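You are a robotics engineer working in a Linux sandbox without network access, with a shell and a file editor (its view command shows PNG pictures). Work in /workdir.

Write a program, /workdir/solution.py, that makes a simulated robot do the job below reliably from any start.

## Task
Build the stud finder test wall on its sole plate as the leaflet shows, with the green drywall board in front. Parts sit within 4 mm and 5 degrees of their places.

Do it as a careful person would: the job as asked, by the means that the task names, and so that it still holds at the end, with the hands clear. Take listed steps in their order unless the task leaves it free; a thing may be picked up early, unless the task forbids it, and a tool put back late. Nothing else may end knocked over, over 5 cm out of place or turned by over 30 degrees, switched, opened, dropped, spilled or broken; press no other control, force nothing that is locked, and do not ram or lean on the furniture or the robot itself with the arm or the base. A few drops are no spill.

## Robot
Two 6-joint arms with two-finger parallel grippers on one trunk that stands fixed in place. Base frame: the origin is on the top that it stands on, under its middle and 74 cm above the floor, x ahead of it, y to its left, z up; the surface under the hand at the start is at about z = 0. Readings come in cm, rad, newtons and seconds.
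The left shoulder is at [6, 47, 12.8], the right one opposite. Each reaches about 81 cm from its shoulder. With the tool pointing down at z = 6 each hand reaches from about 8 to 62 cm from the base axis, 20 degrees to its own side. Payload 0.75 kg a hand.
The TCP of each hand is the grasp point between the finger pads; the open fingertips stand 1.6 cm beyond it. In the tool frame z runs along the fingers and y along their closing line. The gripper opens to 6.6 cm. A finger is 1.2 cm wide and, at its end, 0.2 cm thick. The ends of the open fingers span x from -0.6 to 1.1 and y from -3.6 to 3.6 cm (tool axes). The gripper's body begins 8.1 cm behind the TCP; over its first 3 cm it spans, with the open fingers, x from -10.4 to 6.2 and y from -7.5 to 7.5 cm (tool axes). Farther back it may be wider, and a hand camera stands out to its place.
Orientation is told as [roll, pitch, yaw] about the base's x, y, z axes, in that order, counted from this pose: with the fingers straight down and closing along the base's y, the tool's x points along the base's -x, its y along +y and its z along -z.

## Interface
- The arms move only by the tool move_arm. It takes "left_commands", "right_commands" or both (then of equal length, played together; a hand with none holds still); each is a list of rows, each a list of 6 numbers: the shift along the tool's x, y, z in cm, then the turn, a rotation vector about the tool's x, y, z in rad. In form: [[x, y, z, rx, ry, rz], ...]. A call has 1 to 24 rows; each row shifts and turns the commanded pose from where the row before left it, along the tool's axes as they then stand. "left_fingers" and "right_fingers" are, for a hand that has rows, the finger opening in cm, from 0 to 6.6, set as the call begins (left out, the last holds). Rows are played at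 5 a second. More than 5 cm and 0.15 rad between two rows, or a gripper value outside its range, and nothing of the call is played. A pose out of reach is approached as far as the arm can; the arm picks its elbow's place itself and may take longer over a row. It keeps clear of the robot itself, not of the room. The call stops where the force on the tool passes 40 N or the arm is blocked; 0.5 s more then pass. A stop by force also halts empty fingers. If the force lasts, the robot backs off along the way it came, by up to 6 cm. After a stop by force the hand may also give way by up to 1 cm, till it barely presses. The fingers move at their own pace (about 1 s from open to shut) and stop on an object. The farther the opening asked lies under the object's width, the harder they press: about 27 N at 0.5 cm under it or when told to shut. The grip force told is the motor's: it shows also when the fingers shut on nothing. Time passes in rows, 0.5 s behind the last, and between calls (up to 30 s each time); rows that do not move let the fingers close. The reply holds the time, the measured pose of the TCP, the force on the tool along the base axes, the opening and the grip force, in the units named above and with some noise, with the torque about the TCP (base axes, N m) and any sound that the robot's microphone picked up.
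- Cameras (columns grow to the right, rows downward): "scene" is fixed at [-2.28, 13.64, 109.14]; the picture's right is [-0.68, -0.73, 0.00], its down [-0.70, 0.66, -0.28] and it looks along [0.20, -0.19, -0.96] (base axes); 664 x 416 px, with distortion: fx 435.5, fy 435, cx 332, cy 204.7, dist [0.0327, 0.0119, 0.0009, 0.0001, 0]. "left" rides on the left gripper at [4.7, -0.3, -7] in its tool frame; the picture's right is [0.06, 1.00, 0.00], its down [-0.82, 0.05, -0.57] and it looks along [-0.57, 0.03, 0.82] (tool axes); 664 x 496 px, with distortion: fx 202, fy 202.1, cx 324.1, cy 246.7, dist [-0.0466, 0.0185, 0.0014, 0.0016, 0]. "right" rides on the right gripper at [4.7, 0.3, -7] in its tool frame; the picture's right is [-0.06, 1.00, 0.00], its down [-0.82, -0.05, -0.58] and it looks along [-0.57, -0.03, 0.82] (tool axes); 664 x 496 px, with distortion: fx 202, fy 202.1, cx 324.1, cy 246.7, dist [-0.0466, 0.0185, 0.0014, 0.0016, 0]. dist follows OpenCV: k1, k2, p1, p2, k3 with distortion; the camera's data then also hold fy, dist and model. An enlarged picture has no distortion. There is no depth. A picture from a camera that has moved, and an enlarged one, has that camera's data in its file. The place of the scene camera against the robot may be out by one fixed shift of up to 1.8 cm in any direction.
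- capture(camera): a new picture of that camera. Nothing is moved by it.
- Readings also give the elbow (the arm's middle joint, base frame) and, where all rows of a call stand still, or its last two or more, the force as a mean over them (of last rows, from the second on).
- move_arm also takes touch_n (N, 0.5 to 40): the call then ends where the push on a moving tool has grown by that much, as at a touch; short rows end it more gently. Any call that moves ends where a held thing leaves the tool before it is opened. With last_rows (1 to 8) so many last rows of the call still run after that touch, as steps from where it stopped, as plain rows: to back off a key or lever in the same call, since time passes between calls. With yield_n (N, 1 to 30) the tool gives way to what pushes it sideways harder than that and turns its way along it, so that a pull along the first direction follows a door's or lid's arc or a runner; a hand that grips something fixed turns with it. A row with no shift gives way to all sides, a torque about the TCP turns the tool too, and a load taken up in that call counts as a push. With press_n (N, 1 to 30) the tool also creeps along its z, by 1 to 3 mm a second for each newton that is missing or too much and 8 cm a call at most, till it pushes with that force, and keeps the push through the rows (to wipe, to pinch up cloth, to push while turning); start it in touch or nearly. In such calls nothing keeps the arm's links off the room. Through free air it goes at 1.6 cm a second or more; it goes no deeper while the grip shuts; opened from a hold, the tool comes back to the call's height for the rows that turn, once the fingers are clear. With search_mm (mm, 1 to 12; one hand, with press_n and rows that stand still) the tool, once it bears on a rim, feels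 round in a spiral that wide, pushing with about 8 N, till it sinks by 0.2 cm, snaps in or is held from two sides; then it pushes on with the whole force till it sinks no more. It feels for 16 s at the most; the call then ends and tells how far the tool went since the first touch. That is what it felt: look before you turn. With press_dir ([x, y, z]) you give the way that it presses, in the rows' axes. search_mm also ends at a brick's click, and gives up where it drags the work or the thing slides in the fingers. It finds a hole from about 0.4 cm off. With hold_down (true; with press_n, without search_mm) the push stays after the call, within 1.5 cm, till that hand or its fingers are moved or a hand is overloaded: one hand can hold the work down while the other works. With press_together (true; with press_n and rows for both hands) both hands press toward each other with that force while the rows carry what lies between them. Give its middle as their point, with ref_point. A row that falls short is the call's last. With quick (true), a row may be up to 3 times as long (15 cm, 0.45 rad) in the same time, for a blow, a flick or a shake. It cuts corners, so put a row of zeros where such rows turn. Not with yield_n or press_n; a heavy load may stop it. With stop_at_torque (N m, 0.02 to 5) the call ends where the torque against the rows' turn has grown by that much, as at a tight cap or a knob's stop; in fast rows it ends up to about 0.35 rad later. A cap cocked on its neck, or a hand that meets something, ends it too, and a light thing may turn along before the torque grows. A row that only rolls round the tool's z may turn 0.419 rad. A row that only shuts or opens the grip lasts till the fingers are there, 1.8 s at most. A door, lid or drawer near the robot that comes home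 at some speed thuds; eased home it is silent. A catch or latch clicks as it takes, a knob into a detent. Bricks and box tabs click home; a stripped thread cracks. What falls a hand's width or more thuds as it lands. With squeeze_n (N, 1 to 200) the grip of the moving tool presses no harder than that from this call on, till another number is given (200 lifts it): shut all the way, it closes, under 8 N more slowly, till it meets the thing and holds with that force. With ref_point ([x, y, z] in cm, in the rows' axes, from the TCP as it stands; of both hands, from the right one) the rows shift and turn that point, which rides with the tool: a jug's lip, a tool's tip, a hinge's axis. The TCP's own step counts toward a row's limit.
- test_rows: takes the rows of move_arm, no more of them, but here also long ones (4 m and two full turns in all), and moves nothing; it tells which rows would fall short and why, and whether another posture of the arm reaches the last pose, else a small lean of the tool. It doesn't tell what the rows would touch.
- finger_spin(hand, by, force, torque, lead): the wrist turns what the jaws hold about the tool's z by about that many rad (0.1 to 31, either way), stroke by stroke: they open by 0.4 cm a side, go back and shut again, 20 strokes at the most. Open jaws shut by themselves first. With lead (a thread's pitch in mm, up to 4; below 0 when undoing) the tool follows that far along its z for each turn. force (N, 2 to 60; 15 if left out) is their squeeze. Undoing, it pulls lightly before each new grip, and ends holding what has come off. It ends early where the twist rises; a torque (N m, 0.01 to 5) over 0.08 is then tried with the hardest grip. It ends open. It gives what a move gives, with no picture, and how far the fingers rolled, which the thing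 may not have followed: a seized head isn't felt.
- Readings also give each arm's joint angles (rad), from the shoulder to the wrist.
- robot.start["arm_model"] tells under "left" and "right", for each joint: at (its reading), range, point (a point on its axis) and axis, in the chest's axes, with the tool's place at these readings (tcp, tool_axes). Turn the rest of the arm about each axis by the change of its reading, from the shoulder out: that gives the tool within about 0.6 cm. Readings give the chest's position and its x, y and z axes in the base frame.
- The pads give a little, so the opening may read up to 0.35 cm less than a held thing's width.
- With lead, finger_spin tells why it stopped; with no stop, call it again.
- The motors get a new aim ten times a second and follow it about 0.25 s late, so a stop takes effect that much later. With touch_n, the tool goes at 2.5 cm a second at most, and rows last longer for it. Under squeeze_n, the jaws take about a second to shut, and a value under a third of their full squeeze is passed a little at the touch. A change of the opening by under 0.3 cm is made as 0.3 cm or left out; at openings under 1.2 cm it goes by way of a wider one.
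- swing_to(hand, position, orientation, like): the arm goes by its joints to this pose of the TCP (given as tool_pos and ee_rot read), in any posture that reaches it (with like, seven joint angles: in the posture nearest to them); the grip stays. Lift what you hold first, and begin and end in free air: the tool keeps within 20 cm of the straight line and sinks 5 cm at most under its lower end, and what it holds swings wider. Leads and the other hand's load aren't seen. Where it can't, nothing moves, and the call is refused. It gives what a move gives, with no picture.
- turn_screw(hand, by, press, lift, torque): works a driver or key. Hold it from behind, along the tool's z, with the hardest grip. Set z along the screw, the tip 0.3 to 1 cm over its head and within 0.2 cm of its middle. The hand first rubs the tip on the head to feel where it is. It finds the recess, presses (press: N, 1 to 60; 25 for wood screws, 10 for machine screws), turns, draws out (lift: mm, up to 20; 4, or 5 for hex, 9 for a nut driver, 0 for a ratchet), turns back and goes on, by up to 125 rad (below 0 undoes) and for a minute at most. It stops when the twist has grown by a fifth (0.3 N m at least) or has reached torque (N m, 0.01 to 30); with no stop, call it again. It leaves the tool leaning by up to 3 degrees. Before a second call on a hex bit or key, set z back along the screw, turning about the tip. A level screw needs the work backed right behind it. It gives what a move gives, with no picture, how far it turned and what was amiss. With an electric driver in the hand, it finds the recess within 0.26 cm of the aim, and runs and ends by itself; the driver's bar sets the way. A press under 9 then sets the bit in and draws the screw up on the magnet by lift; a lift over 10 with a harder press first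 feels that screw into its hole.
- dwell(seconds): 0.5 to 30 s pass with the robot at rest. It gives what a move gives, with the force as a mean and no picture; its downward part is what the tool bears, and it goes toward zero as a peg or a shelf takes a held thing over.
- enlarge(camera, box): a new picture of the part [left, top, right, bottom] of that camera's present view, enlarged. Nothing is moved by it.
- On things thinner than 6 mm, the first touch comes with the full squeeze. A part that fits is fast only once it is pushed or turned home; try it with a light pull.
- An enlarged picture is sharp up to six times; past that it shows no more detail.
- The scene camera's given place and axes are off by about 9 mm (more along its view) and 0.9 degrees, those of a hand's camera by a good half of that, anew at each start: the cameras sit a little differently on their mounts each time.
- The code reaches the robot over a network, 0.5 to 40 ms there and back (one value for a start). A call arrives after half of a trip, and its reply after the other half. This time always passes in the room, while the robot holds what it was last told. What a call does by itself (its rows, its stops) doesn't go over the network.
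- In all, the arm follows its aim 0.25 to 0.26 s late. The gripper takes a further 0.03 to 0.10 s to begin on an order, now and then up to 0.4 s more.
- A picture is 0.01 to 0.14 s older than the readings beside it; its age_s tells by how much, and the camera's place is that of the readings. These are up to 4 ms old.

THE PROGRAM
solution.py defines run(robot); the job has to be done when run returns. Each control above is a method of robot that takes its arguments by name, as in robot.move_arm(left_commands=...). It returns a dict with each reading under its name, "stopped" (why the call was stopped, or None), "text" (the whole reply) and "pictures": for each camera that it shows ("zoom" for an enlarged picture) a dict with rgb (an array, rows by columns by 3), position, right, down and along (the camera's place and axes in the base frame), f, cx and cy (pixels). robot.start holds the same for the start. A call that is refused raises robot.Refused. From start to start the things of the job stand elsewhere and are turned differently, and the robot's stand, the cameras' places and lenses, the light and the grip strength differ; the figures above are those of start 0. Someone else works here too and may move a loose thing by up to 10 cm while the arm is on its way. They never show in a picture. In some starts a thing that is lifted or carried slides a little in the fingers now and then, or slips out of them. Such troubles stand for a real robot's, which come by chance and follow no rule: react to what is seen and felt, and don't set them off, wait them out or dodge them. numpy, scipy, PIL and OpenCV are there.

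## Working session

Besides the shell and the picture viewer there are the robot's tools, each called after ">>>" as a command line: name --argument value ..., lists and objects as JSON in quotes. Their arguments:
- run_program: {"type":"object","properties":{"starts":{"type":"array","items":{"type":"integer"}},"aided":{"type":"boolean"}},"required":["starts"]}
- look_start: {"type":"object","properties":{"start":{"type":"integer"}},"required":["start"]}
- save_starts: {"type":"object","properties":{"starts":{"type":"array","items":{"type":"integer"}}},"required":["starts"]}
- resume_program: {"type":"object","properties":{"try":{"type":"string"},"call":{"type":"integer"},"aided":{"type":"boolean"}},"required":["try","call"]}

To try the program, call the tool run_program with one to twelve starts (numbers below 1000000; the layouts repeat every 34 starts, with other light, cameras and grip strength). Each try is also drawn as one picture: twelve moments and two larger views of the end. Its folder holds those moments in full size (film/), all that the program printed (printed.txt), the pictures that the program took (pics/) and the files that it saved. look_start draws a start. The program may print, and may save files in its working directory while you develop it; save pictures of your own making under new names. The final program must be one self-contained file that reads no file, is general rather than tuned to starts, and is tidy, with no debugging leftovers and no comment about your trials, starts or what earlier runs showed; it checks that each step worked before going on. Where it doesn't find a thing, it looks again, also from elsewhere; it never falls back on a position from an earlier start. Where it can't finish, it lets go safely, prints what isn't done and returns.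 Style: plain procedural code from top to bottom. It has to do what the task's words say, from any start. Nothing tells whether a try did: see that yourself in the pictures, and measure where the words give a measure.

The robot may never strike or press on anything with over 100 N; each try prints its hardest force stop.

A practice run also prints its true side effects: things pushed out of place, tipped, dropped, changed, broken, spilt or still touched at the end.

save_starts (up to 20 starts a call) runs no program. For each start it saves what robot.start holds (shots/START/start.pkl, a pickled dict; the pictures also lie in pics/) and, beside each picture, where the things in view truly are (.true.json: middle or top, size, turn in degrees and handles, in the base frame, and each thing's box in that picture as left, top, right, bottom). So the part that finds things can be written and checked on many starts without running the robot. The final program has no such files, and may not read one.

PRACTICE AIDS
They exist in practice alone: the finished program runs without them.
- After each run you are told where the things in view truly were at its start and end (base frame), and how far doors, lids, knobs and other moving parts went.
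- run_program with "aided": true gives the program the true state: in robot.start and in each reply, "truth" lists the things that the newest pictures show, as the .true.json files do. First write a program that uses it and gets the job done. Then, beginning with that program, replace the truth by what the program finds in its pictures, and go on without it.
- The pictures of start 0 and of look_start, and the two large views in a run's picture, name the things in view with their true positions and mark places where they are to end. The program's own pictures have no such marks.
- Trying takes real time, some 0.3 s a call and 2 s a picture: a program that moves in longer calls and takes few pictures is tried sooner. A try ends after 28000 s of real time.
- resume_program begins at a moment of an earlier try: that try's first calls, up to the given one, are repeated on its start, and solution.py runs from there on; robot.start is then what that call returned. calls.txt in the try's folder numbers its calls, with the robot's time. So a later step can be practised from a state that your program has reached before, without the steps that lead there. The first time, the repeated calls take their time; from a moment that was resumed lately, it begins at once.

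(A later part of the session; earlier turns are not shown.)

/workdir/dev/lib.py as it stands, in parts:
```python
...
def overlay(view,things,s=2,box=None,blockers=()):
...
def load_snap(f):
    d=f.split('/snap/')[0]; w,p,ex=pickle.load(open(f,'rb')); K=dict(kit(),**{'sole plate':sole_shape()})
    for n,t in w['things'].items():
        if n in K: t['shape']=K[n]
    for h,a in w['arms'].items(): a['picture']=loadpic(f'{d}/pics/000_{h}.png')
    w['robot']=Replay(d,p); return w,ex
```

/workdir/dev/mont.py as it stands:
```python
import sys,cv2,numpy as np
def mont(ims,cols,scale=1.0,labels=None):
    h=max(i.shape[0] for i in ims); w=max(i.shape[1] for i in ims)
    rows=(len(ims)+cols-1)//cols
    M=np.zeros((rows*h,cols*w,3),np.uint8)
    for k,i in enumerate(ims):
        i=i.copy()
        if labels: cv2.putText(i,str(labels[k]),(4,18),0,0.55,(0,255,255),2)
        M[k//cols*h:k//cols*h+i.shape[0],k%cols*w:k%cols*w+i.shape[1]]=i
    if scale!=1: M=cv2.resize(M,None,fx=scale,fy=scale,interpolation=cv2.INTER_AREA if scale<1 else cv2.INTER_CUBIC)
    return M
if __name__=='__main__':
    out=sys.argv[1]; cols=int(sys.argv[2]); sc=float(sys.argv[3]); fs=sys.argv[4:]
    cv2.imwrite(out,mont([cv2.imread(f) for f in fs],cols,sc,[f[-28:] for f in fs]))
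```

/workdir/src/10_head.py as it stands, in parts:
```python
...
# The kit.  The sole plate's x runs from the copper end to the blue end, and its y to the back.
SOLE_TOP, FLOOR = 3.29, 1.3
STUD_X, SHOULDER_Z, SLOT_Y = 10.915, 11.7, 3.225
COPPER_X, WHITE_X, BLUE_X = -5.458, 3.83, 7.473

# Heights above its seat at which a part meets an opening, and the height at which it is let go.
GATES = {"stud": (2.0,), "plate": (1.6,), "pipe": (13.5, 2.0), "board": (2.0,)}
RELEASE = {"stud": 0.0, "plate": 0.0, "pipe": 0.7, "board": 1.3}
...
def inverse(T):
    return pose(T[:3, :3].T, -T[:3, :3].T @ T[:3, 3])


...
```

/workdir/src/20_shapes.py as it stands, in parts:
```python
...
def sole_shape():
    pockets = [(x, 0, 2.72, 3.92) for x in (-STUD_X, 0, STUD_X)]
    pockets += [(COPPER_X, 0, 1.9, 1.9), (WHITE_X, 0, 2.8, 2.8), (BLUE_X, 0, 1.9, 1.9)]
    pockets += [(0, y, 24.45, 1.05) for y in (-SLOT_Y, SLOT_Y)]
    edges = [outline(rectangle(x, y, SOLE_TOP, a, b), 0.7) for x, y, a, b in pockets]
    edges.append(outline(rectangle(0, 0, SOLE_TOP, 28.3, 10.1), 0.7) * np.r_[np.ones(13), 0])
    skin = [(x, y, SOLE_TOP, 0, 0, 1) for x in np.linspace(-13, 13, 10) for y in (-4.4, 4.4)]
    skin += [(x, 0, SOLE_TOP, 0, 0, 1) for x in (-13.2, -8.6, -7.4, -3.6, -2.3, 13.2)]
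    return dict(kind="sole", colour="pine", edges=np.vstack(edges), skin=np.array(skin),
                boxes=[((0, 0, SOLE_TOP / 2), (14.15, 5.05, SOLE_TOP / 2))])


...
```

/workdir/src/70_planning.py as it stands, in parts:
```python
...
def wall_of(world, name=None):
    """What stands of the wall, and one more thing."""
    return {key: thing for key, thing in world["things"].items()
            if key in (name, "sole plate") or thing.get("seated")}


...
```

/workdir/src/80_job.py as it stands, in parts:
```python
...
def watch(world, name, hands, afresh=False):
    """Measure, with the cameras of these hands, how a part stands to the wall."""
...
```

View /tmp/m1.png

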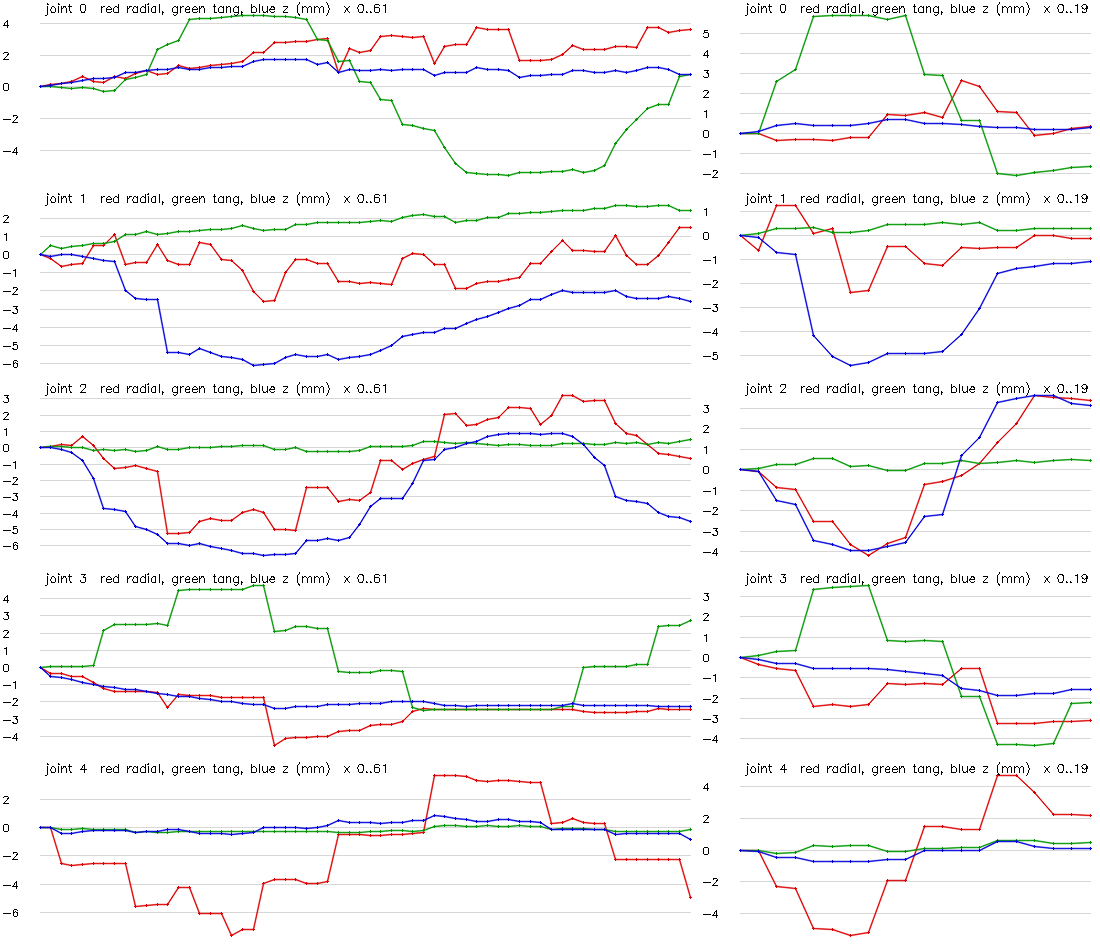

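```bash
cd /workdir; python - <<'E'
p='src/10_head.py'; s=open(p).read()
s=s.replace("3.29, 1.3","3.2, 1.2").replace("10.915, 11.7, 3.225","10.8, 11.3, 3.2").replace("-5.458, 3.83, 7.473","-5.4, 3.8, 7.4")
s=s.replace('"plate": (1.6,), "pipe": (13.5, 2.0)','"plate": (2.0,), "pipe": (13.1, 2.0)')
open(p,'w').write(s)
p='src/20_shapes.py'; s=open(p).read()
s=s.replace("2.72, 3.92","2.7, 3.9").replace("1.9, 1.9), (WHITE_X, 0, 2.8, 2.8), (BLUE_X, 0, 1.9, 1.9)","1.88, 1.88), (WHITE_X, 0, 2.77, 2.77), (BLUE_X, 0, 1.88, 1.88)").replace("24.45, 1.05","24.2, 1.04").replace("28.3, 10.1","28, 10").replace("14.15, 5.05","14, 5")
open(p,'w').write(s)
E
cat > dev/rw.py <<'E'
from lib import *
def rewatch(f,twice=True):
    w,ex=load_snap(f); p=w['robot'].p
    S=w['things']['sole plate']['T']
    for n,t in w['things'].items():
        if t.get('seated'):
            E=inverse(S)@t['T']; E[:2,3]*=.9895; E[2,3]=FLOOR+(SHOULDER_Z if n=='top plate' else 0); t['T']=S@E
    for k in range(2):
        w['robot'].p=p; v=watch(w,*ex[0],afresh=True)
    return w,v,ex[0][0]
if __name__=='__main__':
    ims=[]
    for a in sys.argv[2:]:
        w,vs,n=rewatch(glob.glob('/workdir/runs/%s/snap/%04d_watch.pkl'%(sys.argv[1],int(a)))[0]); T=wall_of(w,n)
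        print({k:(t['matched'],t['seen']) for k,t in T.items()})
        ims+=[overlay(v,list(T.values()),1.5) for v in vs]
    cv2.imwrite('/tmp/m1.png',mont(ims,2,1/1.3))
E
cd dev; python rw.py 012_start2 254 308
```

```text
{'sole plate': (np.int64(143), 162), 'top plate': (np.int64(301), 307), 'pine stud 1': (np.int64(49), 57), 'pine stud 2': (np.int64(18), 20), 'steel stud': (np.int64(30), 34)}
{'sole plate': (np.int64(113), 114), 'top plate': (np.int64(216), 225), 'pine stud 1': (np.int64(10), 11), 'pine stud 2': (np.int64(47), 50), 'copper pipe': (np.int64(69), 71), 'steel stud': (np.int64(42), 48)}
```

View /tmp/m1.png

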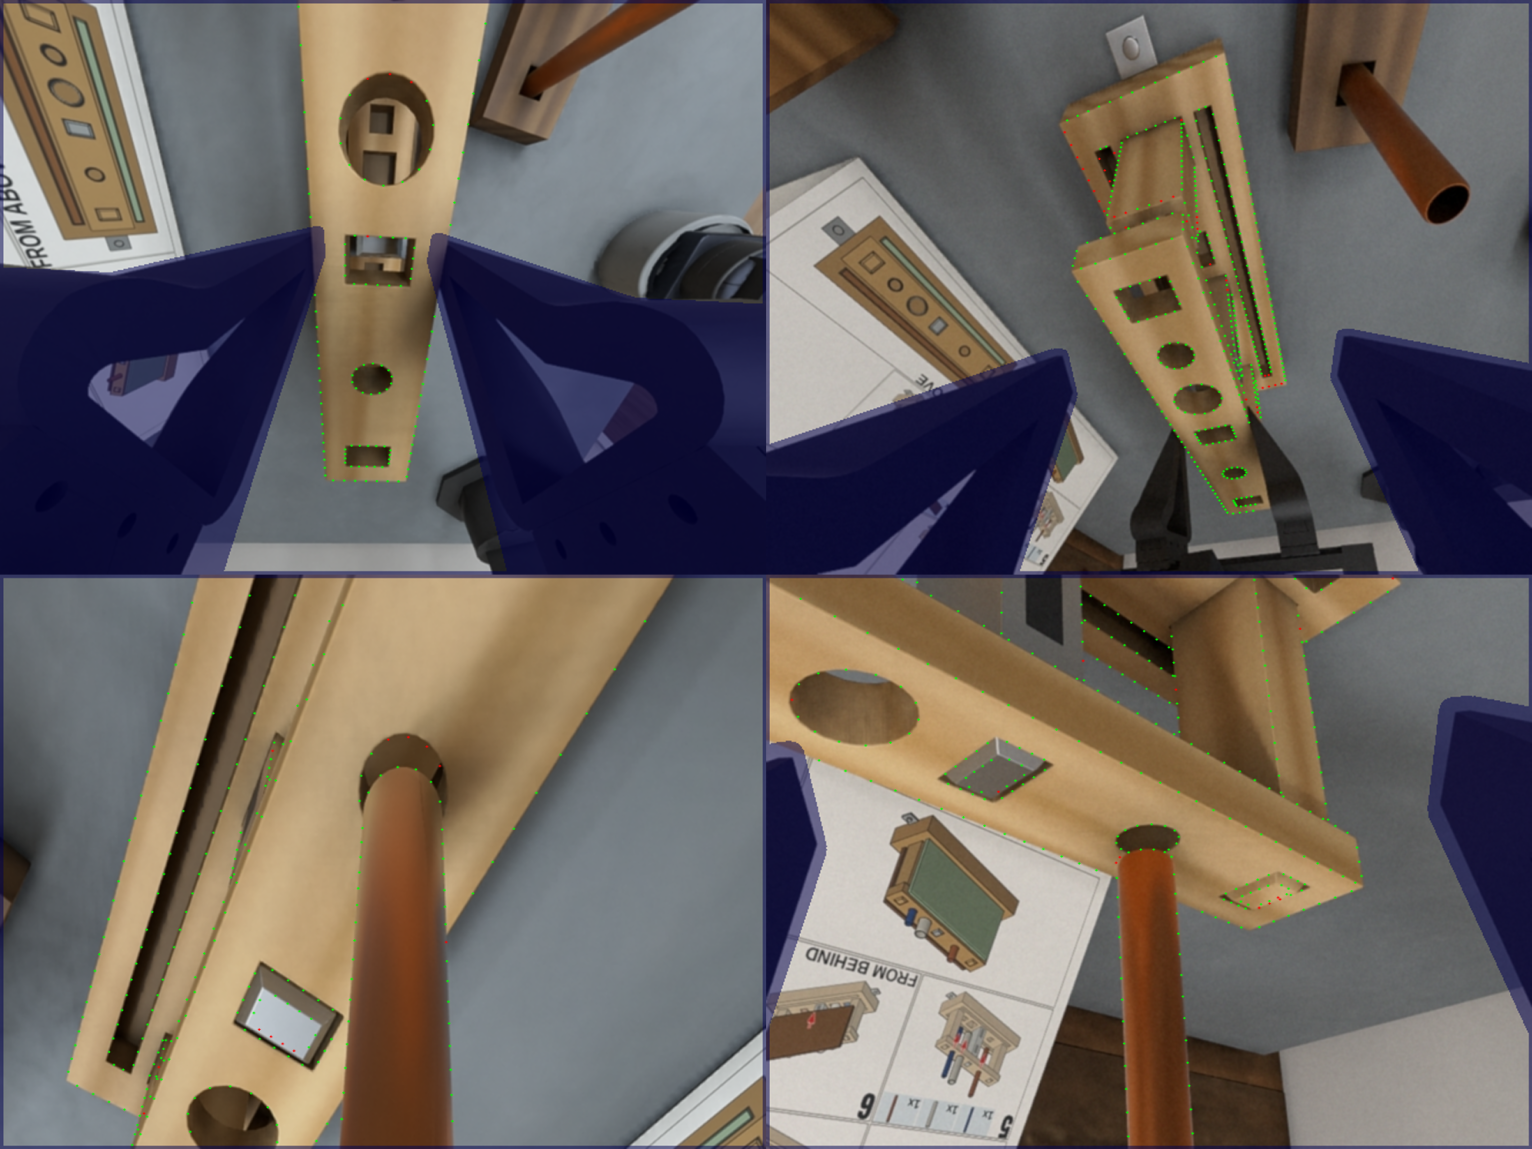

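```bash
cd /workdir && wc -l src/* dev/*.py && cat dev/build.sh
```

```text
   124 src/10_head.py
   164 src/20_shapes.py
   282 src/30_vision.py
   204 src/40_arms.py
   140 src/50_paths.py
   245 src/60_seeing.py
   161 src/70_planning.py
   239 src/80_job.py
    13 dev/a1.py
    25 dev/a2.py
    15 dev/a3.py
    17 dev/a4.py
    15 dev/a5.py
    30 dev/base.py
    21 dev/col.py
    20 dev/cov1.py
    95 dev/debug.py
   100 dev/ef.py
    45 dev/f1.py
    18 dev/kin.py
    14 dev/lay.py
    55 dev/lib.py
    28 dev/mk1.py
    25 dev/mock.py
    14 dev/mont.py
     6 dev/mv1.py
    23 dev/pl1.py
    13 dev/pl2.py
    15 dev/plot.py
    17 dev/rw.py
    18 dev/s1.py
    15 dev/se1.py
    15 dev/se2.py
     8 dev/st1.py
     9 dev/st2.py
    17 dev/sv.py
     8 dev/v1.py
    20 dev/vis0.py
     9 dev/w1.py
     7 dev/w2.py
    14 dev/x_step.py
    10 dev/x_survey.py
  2333 total
#!/bin/bash
# usage: build.sh [extra files appended]
cd /workdir; cat src/*.py "$@" > solution.py; python -m pyflakes solution.py 2>/dev/null; python -c "import ast;ast.parse(open('solution.py').read())"
```

```bash
cd /workdir && cat src/10_head.py src/20_shapes.py
```

```text
"""Build the stud finder test wall on its sole plate.

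The parts are found by matching edge models in the hand cameras' pictures.  The sole plate is
screwed down, so each picture of it also tells how far that arm's readings are from the truth.
Lengths are in cm, angles in rad, and poses are 4 x 4 matrices in the robot's base frame.
"""
import itertools

import cv2
import numpy as np
from scipy.spatial.transform import Rotation

DEG = np.pi / 180
HANDS = ("left", "right")
SIDE = {"left": 1, "right": -1}
OTHER = {"left": "right", "right": "left"}

# The arms: link lengths, the crook of the upper arm, and each joint's range and friction.
SHOULDERS = {"left": (6, 47, 12.8), "right": (6, -47, 12.8)}
UPPER_ARM, FOREARM, WRIST, CROOK = 30.585, 30.0, 19.97, 0.196
LOWEST = np.array([-2.4, -1.7, CROOK + 0.16, -2.2, 0.22, -2.95])
HIGHEST = np.array([2.4, 1.17, 2.95, 2.2, 2.12, 2.95])
FRICTION = np.array([0.2, 0.48, 0.28, 0.0, 0.0, 0.05]) * DEG
DOWN = np.diag([-1.0, 1.0, -1.0, 1.0])
PAD = np.array([0.38, 0.0, 0.9])
WIDE_OPEN = 6.6

# The room at either side of the robot's middle, and of the sole plate in the middle of its bench.
ELBOW_ROOM, BENCH = 60.5, 73

# The kit.  The sole plate's x runs from the copper end to the blue end, and its y to the back.
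SOLE_TOP, FLOOR = 3.2, 1.2
STUD_X, SHOULDER_Z, SLOT_Y = 10.8, 11.3, 3.2
COPPER_X, WHITE_X, BLUE_X = -5.4, 3.8, 7.4

# Heights above its seat at which a part meets an opening, and the height at which it is let go.
GATES = {"stud": (2.0,), "plate": (2.0,), "pipe": (13.1, 2.0), "board": (2.0,)}
RELEASE = {"stud": 0.0, "plate": 0.0, "pipe": 0.7, "board": 1.3}
OVERHEAD = 18.5

# Rounds of places from which to look over the table: degrees inward, radius, height and lean.
ROUNDS = ([(75, 26, 33, -2), (55, 20, 34, 8), (28, 31, 34, 6), (-5, 17, 33, 0), (22, 20, 34, 3)],
          [(88, 20, 32, 0), (62, 36, 32, 8), (40, 38, 32, 8), (8, 28, 33, 0), (45, 14, 33, 0)],
          [(70, 14, 31, 0), (50, 29, 30, 0), (15, 12, 31, 0), (-20, 13, 31, 0)])

# Colours as log(red / green) and log(blue / green), then the spread of each.
COLOURS = {
    "pine": (0.225, -0.345, 0.06, 0.11),
    "steel": (0.0, 0.0, 0.05, 0.05),
    "copper": (0.6, -0.66, 0.13, 0.24),
    "white": (0.045, -0.055, 0.045, 0.055),
    "blue": (-0.38, 0.44, 0.22, 0.17),
    "plywood": (0.345, -0.46, 0.07, 0.12),
    "green": (-0.085, -0.14, 0.04, 0.05),
}


class Trouble(Exception):
    """A step did not go as planned."""


# ---------------------------------------------------------------- poses

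def pose(rotation=np.eye(3), position=(0, 0, 0)):
    T = np.eye(4)
    T[:3, :3], T[:3, 3] = rotation, position
    return T


def turn(*vector):
    return cv2.Rodrigues(np.array(vector, float))[0]


def shift(*position):
    return pose(position=position)


def spin(axis, angle):
    """Turns about the x, y or z axis (0, 1, 2) by each of the angles."""
    T = np.zeros(np.shape(angle) + (4, 4)) + np.eye(4)
    a, b = (axis + 1) % 3, (axis + 2) % 3
    T[..., a, a] = T[..., b, b] = np.cos(angle)
    T[..., a, b], T[..., b, a] = -np.sin(angle), np.sin(angle)
    return T


def flat(x, y, z, yaw):
    return pose(turn(0, 0, yaw), (x, y, z))


def twist(v):
    return pose(turn(*v[3:]), v[:3])


def untwist(T):
    return np.r_[T[:3, 3], Rotation.from_matrix(T[:3, :3]).as_rotvec()]


def inverse(T):
    return pose(T[:3, :3].T, -T[:3, :3].T @ T[:3, 3])


def apply(T, points):
    if T.ndim == 2:
        return np.asarray(points, float) @ T[:3, :3].T + T[:3, 3]
    return np.asarray(points, float) @ np.swapaxes(T[..., :3, :3], -1, -2) + T[..., None, :3, 3]


def raised(T, height):
    return shift(0, 0, height) @ T


def unit(v):
    return v / (np.linalg.norm(v, axis=-1, keepdims=True) + 1e-12)


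def yaw_of(T):
    return np.arctan2(T[1, 0], T[0, 0])


def wrap(angle):
    return (angle + np.pi) % (2 * np.pi) - np.pi


# ---------------------------------------------------------------- shapes
# A shape has "edges", "skin" (points on its surface, with normals) and solid "boxes" (middle and
# half size).  An edge sample is a row: point, tangent, the normals of the two faces that meet
# there, a radius (for a pipe's outline) and a flag for edges that are darker on their left.

def line(a, b, normal, other, step, dark=0, radius=0.0):
    a, b = np.array(a, float), np.array(b, float)
    length = np.linalg.norm(b - a)
    count = max(2, round(length / step))
    margin = min(0.12 / length, 0.2)
    along = margin + (1 - 2 * margin) * (np.arange(count) + 0.5) / count
    rest = np.r_[(b - a) / length, normal, other, radius, dark]
    return np.c_[a + np.outer(along, b - a), np.tile(rest, (count, 1))]


def outline(corners, step):
    """A dark patch or a pocket's rim; its corners run anticlockwise as seen from outside."""
    corners = np.array(corners, float)
    normal = unit(np.cross(corners[1] - corners[0], corners[2] - corners[1]))
    return np.vstack([line(corners[i - 1], corners[i], normal, normal, step, 1) for i in range(4)])


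def rectangle(x, y, z, length, width):
    return np.array([(x + a * length / 2, y + b * width / 2, z)
                     for a, b in ((-1, -1), (1, -1), (1, 1), (-1, 1))])


def ring(x, z, radius, facing, hole=False):
    angle = np.arange(14) * np.pi / 7
    out = np.c_[np.cos(angle), np.sin(angle), 0 * angle]
    normal = np.tile((0, 0, facing), (14, 1))
    return np.c_[radius * out + (x, 0, z), np.cross((0, 0, 1), out), normal,
                 normal if hole else out, 0 * angle, 0 * angle + hole]


def block(low, high, step, rims=(-1, 1)):
    """Edges of the solid between two level rectangles, with the rims at its bottom and top."""
    sides = [unit(np.cross(low[i] - low[i - 1], high[i] - low[i])) for i in range(4)]
    edges = [line(low[i], high[i], sides[i], sides[(i + 1) % 4], step) for i in range(4)]
    for facing in rims:
        rim = high if facing > 0 else low
        edges += [line(rim[i - 1], rim[i], (0, 0, facing), sides[i], min(step, 0.7))
                  for i in range(4)]
    return np.vstack(edges)


def cuboid(length, width, bottom, top, step, rims=(-1, 1)):
    return block(rectangle(0, 0, bottom, length, width), rectangle(0, 0, top, length, width),
                 step, rims)


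def box_skin(middle, half, counts):
    rows = []
    for axis, side in itertools.product(range(3), (-1, 1)):
        ticks = [[side] if i == axis else (2 * np.arange(n) + 1) / n - 1
                 for i, n in enumerate(counts)]
        rows += [np.r_[middle + np.multiply(half, p), side * np.eye(3)[axis]]
                 for p in itertools.product(*ticks)]
    return np.array(rows)


def sole_shape():
    pockets = [(x, 0, 2.7, 3.9) for x in (-STUD_X, 0, STUD_X)]
    pockets += [(COPPER_X, 0, 1.88, 1.88), (WHITE_X, 0, 2.77, 2.77), (BLUE_X, 0, 1.88, 1.88)]
    pockets += [(0, y, 24.2, 1.04) for y in (-SLOT_Y, SLOT_Y)]
    edges = [outline(rectangle(x, y, SOLE_TOP, a, b), 0.7) for x, y, a, b in pockets]
    edges.append(outline(rectangle(0, 0, SOLE_TOP, 28, 10), 0.7) * np.r_[np.ones(13), 0])
    skin = [(x, y, SOLE_TOP, 0, 0, 1) for x in np.linspace(-13, 13, 10) for y in (-4.4, 4.4)]
    skin += [(x, 0, SOLE_TOP, 0, 0, 1) for x in (-13.2, -8.6, -7.4, -3.6, -2.3, 13.2)]
    return dict(kind="sole", colour="pine", edges=np.vstack(edges), skin=np.array(skin),
                boxes=[((0, 0, SOLE_TOP / 2), (14, 5, SOLE_TOP / 2))])


def stud_shape(colour):
    edges = [cuboid(2.6, 3.8, 0.24, SHOULDER_Z, 0.6), cuboid(1.6, 2.2, SHOULDER_Z, 12.85, 0.4, [1]),
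             block(rectangle(0, 0, 12.85, 1.6, 2.2), rectangle(0, 0, 13.3, 1.0, 1.6), 0.4, [1])]
    body = ((0, 0, SHOULDER_Z / 2), (1.3, 1.9, SHOULDER_Z / 2))
    return dict(kind="stud", colour=colour, edges=np.vstack(edges),
                skin=box_skin(*body, (2, 2, 6)), boxes=[body, ((0, 0, 12.3), (0.8, 1.1, 0.6))])


def plate_shape():
    edges = [cuboid(26, 4.6, 0, 1.8, 0.7)]
    edges += [outline(rectangle(x, 0, 1.8, 1.75, 2.38), 0.5) for x in (-STUD_X, 0, STUD_X)]
    edges += [ring(x, 1.8, radius, 1, hole=True)
              for x, radius in ((COPPER_X, 0.89), (WHITE_X, 1.345), (BLUE_X, 0.89))]
    skin = [(x, y, 1.8, 0, 0, 1) for x in np.linspace(-12.4, 12.4, 10) for y in (-1.8, 1.8)]
    skin += [(x, 0, 1.8, 0, 0, 1) for x in (-8.8, -7.5, -3.6, -2)]
    return dict(kind="plate", colour="pine", edges=np.vstack(edges), skin=np.array(skin),
                boxes=[((0, 0, 0.9), (13, 2.3, 0.9))])


def pipe_shape(colour, radius, bore):
    none = (0, 0, 0)
    edges = [line((0, 0, 0), (0, 0, 15.8), none, none, 0.6, 0, r) for r in (-radius, radius)]
    edges += [ring(0, 0, radius, -1), ring(0, 15.8, radius, 1), ring(0, 15.8, bore, 1, hole=True)]
    skin = [(0, 0, z, 0, 0, 0) for z in np.linspace(3.5, 14.5, 16)]
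    return dict(kind="pipe", colour=colour, edges=np.vstack(edges), skin=np.array(skin),
                boxes=[((0, 0, 7.9), (radius, radius, 7.9))])


def board_shape(colour):
    edges = [cuboid(24, 0.9, 0.2, 12.8, 0.7),
             block(rectangle(0, 0, 12.8, 24, 0.9), rectangle(0, 0, 13, 23.7, 0.6), 0.7, [1])]
    body = ((0, 0, 6.5), (12, 0.45, 6.5))
    return dict(kind="board", colour=colour, edges=np.vstack(edges),
                skin=box_skin(*body, (8, 1, 4)), boxes=[body])


def leaflet_shape():
    corners = np.array([(-21, -9.65, 0), (21, -9.65, 0), (21, 3.75, 26.5), (-21, 3.75, 26.5)])
    edges = outline(corners, 1.5) * np.r_[np.ones(13), 0]
    middle = corners.mean(0)
    skin = np.c_[middle + 0.96 * (edges[::2, :3] - middle), edges[::2, 6:9]]
    boxes = [((0, 0.253 * z, z + 1.1), (21, 9.65 - 0.253 * z, 1.1)) for z in np.arange(12) * 2.2]
    return dict(kind="leaflet", colour="white", edges=edges, skin=skin, boxes=boxes)


def kit():
    """The shapes of the loose things."""
    return {"leaflet": leaflet_shape(), "top plate": plate_shape(),
            "drywall board": board_shape("green"), "plywood board": board_shape("plywood"),
            "pine stud 1": stud_shape("pine"), "pine stud 2": stud_shape("pine"),
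            "copper pipe": pipe_shape("copper", 0.8, 0.68), "blue conduit": pipe_shape("blue", 0.8, 0.62),
            "white pipe": pipe_shape("white", 1.225, 1.0), "steel stud": stud_shape("steel")}


def solid(T, *spans):
    """A thing that is only an obstacle; each span is its x, y and z from and to."""
    spans = np.reshape(spans, (-1, 3, 2))
    return dict(T=T, shape=dict(boxes=[(span.mean(1), np.ptp(span, axis=1) / 2) for span in spans]))


def hand_solid(T, opening):
    spans = [(-10.4, 6.2, -7.5, 7.5, -13, -8.1), (-3.3, 3.3, -3.3, 3.3, -23, -13),
             (3.9, 5.5, -1.1, 1.1, -8.1, -6.8)]
    for left, right, thick, back, front in ((-0.3, 1.1, 0.45, 0.5, 1.55), (-0.6, 1.4, 0.95, -1, 0.5),
                                            (-1, 1.8, 1.45, -2.5, -1), (-1.4, 2.2, 1.95, -4, -2.5),
                                            (-1.6, 2.2, 2.9, -6, -4), (-2, 2.6, 3.5, -8.1, -6)):
        spans += [(left, right, side * opening / 2, side * (opening / 2 + thick), back, front)
                  for side in (-1, 1)]
    return solid(T, *spans)


FINGER = dict(tip=(0.93, 0.0, 1.54), heel=(-0.17, 0.03, 1.52), outer=(0.92, 0.19, 1.54),
              knee=(2.18, 1.93, -3.96), inner=(-1.38, 0.19, -4.09))


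def finger_points(opening, side):
    """Corners of a finger's outline in the tool frame."""
    return {name: np.array((x, side * (opening / 2 + y), z)) for name, (x, y, z) in FINGER.items()}


def fingers_shape(opening):
    edges, none = [], (0, 0, 0)
    for side in (-1, 1):
        p = finger_points(opening, side)
        pieces = [(p["knee"], p["outer"], 0.25), (p["tip"], p["heel"], 0.12),
                  (p["heel"], p["inner"], 0.25),
                  (p["knee"] + (0, side * 1.0, 0), p["knee"] + (0, side * 0.2, 0), 0.15)]
        edges += [line(*(a, b)[::side], none, none, step, 1) for a, b, step in pieces]
    return dict(kind="fingers", edges=np.vstack(edges), boxes=[])
```

```bash
cd /workdir && cat src/30_vision.py
```

```text
# ---------------------------------------------------------------- pictures
# A view is a picture without distortion, with the pose of the hand that took it and that pose's
# covariance.  A thing is a dict with a "shape", a pose "T" and, while held, a "hand" and a "grip".

def new_view(picture, hand, T, cov, mount):
    lens = np.array([picture["f"], picture.get("fy", picture["f"]), picture["cx"], picture["cy"]])
    rgb = picture["rgb"].astype(np.float32)
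    clear = np.ones(rgb.shape[:2], np.uint8)
    if "dist" in picture:
        K = np.array([[lens[0], 0, lens[2]], [0, lens[1], lens[3]], [0, 0, 1]])
        maps = cv2.initUndistortRectifyMap(K, np.array(picture["dist"], float), None, K,
                                           rgb.shape[1::-1], cv2.CV_32FC1)
        rgb = cv2.remap(rgb, *maps, cv2.INTER_CUBIC, borderMode=cv2.BORDER_REPLICATE)
        clear = cv2.remap(clear, *maps, cv2.INTER_NEAREST)
    clear = cv2.erode(clear, np.ones((7, 7)), borderValue=0)
    image = cv2.GaussianBlur(rgb, (0, 0), 0.6)
    grain = np.median(np.abs(image[:, 2:] - image[:, :-2]))
    return dict(image=image, lens=lens, depth=np.float32(clear) * 500, grain=grain, hand=hand,
                T=T, prior=T, cov=cov, mount=mount, zoom=max(1, lens[0] / 300), maps={})


def camera_of(view):
    return view["T"] @ view["mount"]


def to_pixels(view, X):
    return X[..., :2] / np.maximum(X[..., 2:], 0.3) * view["lens"][:2] + view["lens"][2:]


def pixel_of(view, points):
    return to_pixels(view, apply(inverse(camera_of(view)), points))


def lookup(view, X):
    """Rows and columns of points in the camera's frame, and whether they are in clear view."""
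    height, width = view["depth"].shape
    pixel = to_pixels(view, X) + 0.5
    col = np.clip(pixel[..., 0], 0, width - 1).astype(int)
    row = np.clip(pixel[..., 1], 0, height - 1).astype(int)
    return row, col, (X[..., 2] < view["depth"][row, col]) & (X[..., 2] > 1)


def mask_fingers(view, opening):
    for side in (-1, 1):
        p = finger_points(opening, side)
        corners = [p["heel"], p["tip"], p["outer"], p["knee"], p["knee"] + (0, side * 15, 0),
                   (-2, side * 20, -7.5), (-2, p["inner"][1], -7.5), p["inner"]]
        polygon = np.int32(to_pixels(view, apply(inverse(view["mount"]), corners)))
        cv2.fillPoly(view["depth"], [polygon], 0)
        cv2.polylines(view["depth"], [polygon], True, 0, int(view["lens"][0] / 35))


def edge_points(edges, T):
    """Edge samples at poses T in the camera's frame: points, directions in the picture, shown."""
    R, origin = np.swapaxes(T[..., :3, :3], -1, -2), T[..., None, :3, 3]
    X, tangent = edges[:, :3] @ R + origin, edges[:, 3:6] @ R
    shown = ((edges[:, 6:9] @ R * X).sum(-1) <= 0) | ((edges[:, 9:12] @ R * X).sum(-1) <= 0)
    if edges[:, 12].any():
        side = np.cross(tangent, X)
        reach = np.maximum((side ** 2).sum(-1) - edges[:, 12] ** 2, 0.01)
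        X = X + side * (edges[:, 12] / np.sqrt(reach))[..., None]
    return X, tangent[..., :2] * X[..., 2:] - X[..., :2] * tangent[..., 2:], shown


def solids(things, grow=0.0):
    """The boxes of things: the poses that take a point into each box's frame, and half sizes."""
    boxes = [(shift(*np.negative(middle)) @ inverse(thing["T"]), np.add(half, grow))
             for thing in things for middle, half in thing["shape"]["boxes"]]
    return (np.array([box[0] for box in boxes]).reshape(-1, 4, 4),
            np.array([box[1] for box in boxes]).reshape(-1, 1, 3))


def first_hit(boxes, eye, points):
    """Where the ray from the eye to each point first meets a box, as a share of the way."""
    start = apply(boxes[0], eye[None])
    ray = apply(boxes[0], points) - start + 1e-9
    a, b = (-boxes[1] - start) / ray, (boxes[1] - start) / ray
    enter, leave = np.minimum(a, b).max(-1), np.maximum(a, b).min(-1)
    return np.where((enter < leave) & (leave > 0), enter, np.inf).min(0, initial=np.inf)


def hidden(boxes, eye, points):
    return first_hit(boxes, eye, points) < 1


def behind(view, things):
    """A copy of the view in which what lies behind the things no longer counts as in view."""
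    height, width = view["depth"].shape
    pixels = np.stack(np.meshgrid(np.arange(1.5, width, 4), np.arange(1.5, height, 4)), -1)
    rays = np.dstack([(pixels - view["lens"][2:]) / view["lens"][:2], np.ones(pixels.shape[:2])])
    camera = camera_of(view)
    depth = first_hit(solids(things), camera[:3, 3], apply(camera, rays.reshape(-1, 3)))
    depth = cv2.resize(np.float32(depth.clip(0, 500).reshape(rays.shape[:2])), (width, height),
                       interpolation=cv2.INTER_NEAREST)
    return dict(view, depth=np.minimum(view["depth"], depth + 1.0))


def edges_in_view(view, thing, others):
    """The edge samples that a view shows, their points and their directions in the picture."""
    camera, edges = camera_of(view), thing["shape"]["edges"]
    X, along, shown = edge_points(edges, inverse(camera) @ thing["T"])
    shown &= lookup(view, X)[2] & (np.linalg.norm(along, axis=1) > 0.08 * X[:, 2])
    points = apply(camera, X[shown])
    covered = hidden(solids(others, 0.03), camera[:3, 3], points)
    if thing["shape"]["kind"] != "pipe":
        covered |= hidden(solids([thing], -0.03), camera[:3, 3], points)
    shown[shown] = ~covered
    return edges[shown], X[shown], unit(along[shown])


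def find_edges(view, thing, others, radius):
    """For each edge sample in view, up to three edges of the picture within radius pixels."""
    edges, X, along = edges_in_view(view, thing, others)
    if not len(edges):
        return None
    pixel = to_pixels(view, X)
    across = np.c_[-along[:, 1], along[:, 0]]
    steps = np.arange(-radius - 1, radius + 1.01, 0.5)
    profile = 0
    for aside in (-2, -1, 0, 1, 2):
        spot = np.float32((pixel + aside * along)[:, None] + steps[:, None] * across[:, None])
        profile = profile + cv2.remap(view["image"], spot, None, cv2.INTER_LINEAR) / 5
    slope = profile[:, 2:] - profile[:, :-2]
    strength = np.sqrt((slope ** 2).mean(-1)) * ((edges[:, 13:] == 0) | (slope.sum(-1) > 0))
    before, peak, after = strength[:, :-2], strength[:, 1:-1], strength[:, 2:]
    floor = 0.8 + 0.6 * view["grain"]
    weight = (peak > before) * (peak >= after) * np.clip((peak - floor) / (peak + 3 * floor), 0, 1)
    place = steps[2:-2] + 0.25 * (before - after) / np.minimum(before - 2 * peak + after, -1e-6)
    best = np.argsort(-weight, axis=1)[:, :3]
    offset = np.take_along_axis(place, best, 1).clip(-radius, radius)
    return dict(edges=edges, across=across, place=(pixel * across).sum(1)[:, None] + offset,
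                weight=np.take_along_axis(weight, best, 1))


def edge_errors(view, thing, found, scale):
    """Each sample's distance from its likeliest edge, its weight, its point and the gradient."""
    camera = camera_of(view)
    X = edge_points(found["edges"], inverse(camera) @ thing["T"])[0]
    error = (to_pixels(view, X) * found["across"]).sum(1)[:, None] - found["place"]
    weight = found["weight"] / (1 + (error / scale) ** 2) ** 2
    best = (np.arange(len(X)), weight.argmax(1))
    slope = found["across"] * view["lens"][:2] / X[:, 2:]
    gradient = np.c_[slope, -(slope * X[:, :2]).sum(1) / X[:, 2]] @ camera[:3, :3].T
    return error[best], weight[best], apply(camera, X), gradient


def fit(views, things, spreads, radii, blockers=()):
    """Adjust the views' hands, and the things named in spreads, till the edges match.

    A spread gives the six standard deviations of a thing's pose: in its own frame, or in the
    tool's frame if it is held.  Each thing is given "seen" and "matched" counts of its samples.
    """
    holders = {view["hand"]: i for i, view in reversed(list(enumerate(views)))}
    slots = {name: len(views) + i for i, name in enumerate(spreads)}
    starts = [view["prior"] for view in views]
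    starts += [things[name]["grip" if things[name].get("hand") else "T"] for name in spreads]
    priors = [np.linalg.inv(view["cov"]) for view in views]
    priors += [np.diag(1 / np.square(spread)) for spread in spreads.values()]
    x = np.zeros((len(starts), 6))
    x[:len(views)] = [untwist(inverse(view["prior"]) @ view["T"]) for view in views]

    def update():
        for i, view in enumerate(views):
            view["T"] = starts[i] @ twist(x[i])
        for name, i in slots.items():
            if things[name].get("hand"):
                things[name]["grip"] = twist(x[i]) @ starts[i]
            else:
                things[name]["T"] = starts[i] @ twist(x[i])
        for thing in things.values():
            if thing.get("hand") in holders:
                thing["T"] = views[holders[thing["hand"]]]["T"] @ thing["grip"]

    update()
    for radius in radii:
        marks = []
        for (i, view), (name, thing) in itertools.product(enumerate(views), things.items()):
            others = [other for other in things.values() if other is not thing] + list(blockers)
            found = find_edges(view, thing, others, radius * view["zoom"])
            if found:
                marks.append((i, name, found))
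        for scale in (0.6, 0.4, 0.3, 0.3):
            normal, pull = np.zeros((x.size, x.size)), np.zeros(x.size)
            for i, prior in enumerate(priors):
                normal[6 * i:6 * i + 6, 6 * i:6 * i + 6] = prior
                pull[6 * i:6 * i + 6] = prior @ x[i]
            for i, name, found in marks:
                view, thing = views[i], things[name]
                error, weight, points, gradient = edge_errors(
                    view, thing, found, scale * radius * view["zoom"])
                movers = [(i, view["T"], -1)]
                pivot = thing["T"]
                if thing.get("hand") in holders:
                    pivot = views[holders[thing["hand"]]]["T"]
                    movers.append((holders[thing["hand"]], pivot, 1))
                if name in slots:
                    movers.append((slots[name], pivot, 1))
                J = np.zeros((len(error), x.size))
                for slot, frame, sign in movers:
                    g = sign * gradient @ frame[:3, :3]
                    J[:, 6 * slot:6 * slot + 6] += np.c_[g, np.cross(apply(inverse(frame), points), g)]
                weight = weight / view["zoom"]
                normal += J.T @ (J * weight[:, None])
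                pull += J.T @ (weight * error)
            x -= np.linalg.solve(normal, pull).reshape(-1, 6)
            update()
    cov = np.linalg.inv(normal)
    for i, view in enumerate(views):
        view["fitted"] = cov[6 * i:6 * i + 6, 6 * i:6 * i + 6]
    for thing in things.values():
        thing["seen"] = thing["matched"] = 0
    for i, name, found in marks:
        error, weight = edge_errors(views[i], things[name], found, 1.0)[:2]
        things[name]["seen"] += len(error)
        things[name]["matched"] += np.sum((weight > 0.02) & (abs(error) < 0.8 * views[i]["zoom"]))


def edge_map(view, slack):
    """For each of eight directions, how near each pixel is to an edge that runs that way."""
    if slack not in view["maps"]:
        image = cv2.GaussianBlur(view["image"], (0, 0), 0.8)
        dx, dy = (np.int16(10 * cv2.Sobel(image, cv2.CV_32F, *d)) for d in ((1, 0), (0, 1)))
        floor = 50 + 35 * view["grain"]
        ridge = cv2.Canny(dx, dy, floor, 1.6 * floor, L2gradient=True) > 0
        channel = (np.float32(dx) ** 2 + np.float32(dy) ** 2).argmax(-1)[..., None]
        angle = np.arctan2(np.take_along_axis(dx, channel, 2), -np.take_along_axis(dy, channel, 2))
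        layers = []
        for k in range(8):
            chosen = ridge & (np.cos(2 * angle[..., 0] - k * np.pi / 4) > np.cos(44 * DEG))
            distance = cv2.distanceTransform(np.uint8(~chosen), cv2.DIST_L2, 3)
            near = np.exp(-0.5 * (np.minimum(distance, 50) / slack) ** 2)
            layers.append(near - 0.6 * cv2.GaussianBlur(near, (0, 0), 4 * slack) - 0.25)
        view["maps"][slack] = np.array(layers)
    return view["maps"][slack]


def colour_map(view, colour):
    """How well each pixel matches a colour, with the grey table taken as neutral."""
    if colour not in view["maps"]:
        level = np.log(view["image"].clip(0) + 4)
        tint = level[..., ::2] - level[..., 1:2]
        plain = (abs(tint) < 0.22).all(-1) & (view["depth"] > 0) & (level[..., 1] > 3.8)
        if plain.sum() > 2000:
            tint = tint - np.median(tint[plain], axis=0)
        miss = (tint - COLOURS[colour][:2]) / COLOURS[colour][2:]
        view["maps"][colour] = np.exp(-0.25 * (miss ** 2).sum(-1)) - 0.5
    return view["maps"][colour]


def scores(views, shape, poses, slack, samples=110):
    """How well the views agree with the shape lying at each of the poses."""
    edges = shape["edges"][::max(1, len(shape["edges"]) // samples)]
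    total = np.zeros(len(poses))
    for view, first in itertools.product(views, range(0, len(poses), 4000)):
        T = inverse(camera_of(view)) @ poses[first:first + 4000]
        X, along, shown = edge_points(edges, T)
        row, col, clear = lookup(view, X)
        way = np.rint(np.arctan2(along[..., 1], along[..., 0]) * 8 / np.pi).astype(int) % 8
        score = (edge_map(view, slack)[way, row, col] * (shown & clear)).sum(1) / max(1, len(edges))
        if "skin" in shape:
            R = np.swapaxes(T[:, :3, :3], 1, 2)
            X = shape["skin"][:, :3] @ R + T[:, None, :3, 3]
            row, col, clear = lookup(view, X)
            clear &= (shape["skin"][:, 3:] @ R * X).sum(-1) <= 0
            match = colour_map(view, shape["colour"])[row, col]
            score += (np.minimum(match, 0.15) * clear).sum(1) / len(shape["skin"])
        total[first:first + 4000] += score
    return total


def grid(turned, xs, ys, zs=(0,)):
    """Each of some poses at each of a grid of shifts."""
    shifts = np.array(list(itertools.product(xs, ys, zs)))
    poses = np.repeat(np.array(turned)[None], len(shifts), axis=0)
    poses[..., :3, 3] += shifts[:, None]
    return poses.reshape(-1, 4, 4)


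def ticks(reach, step):
    return np.arange(-int(reach / step), int(reach / step) + 1) * step
```

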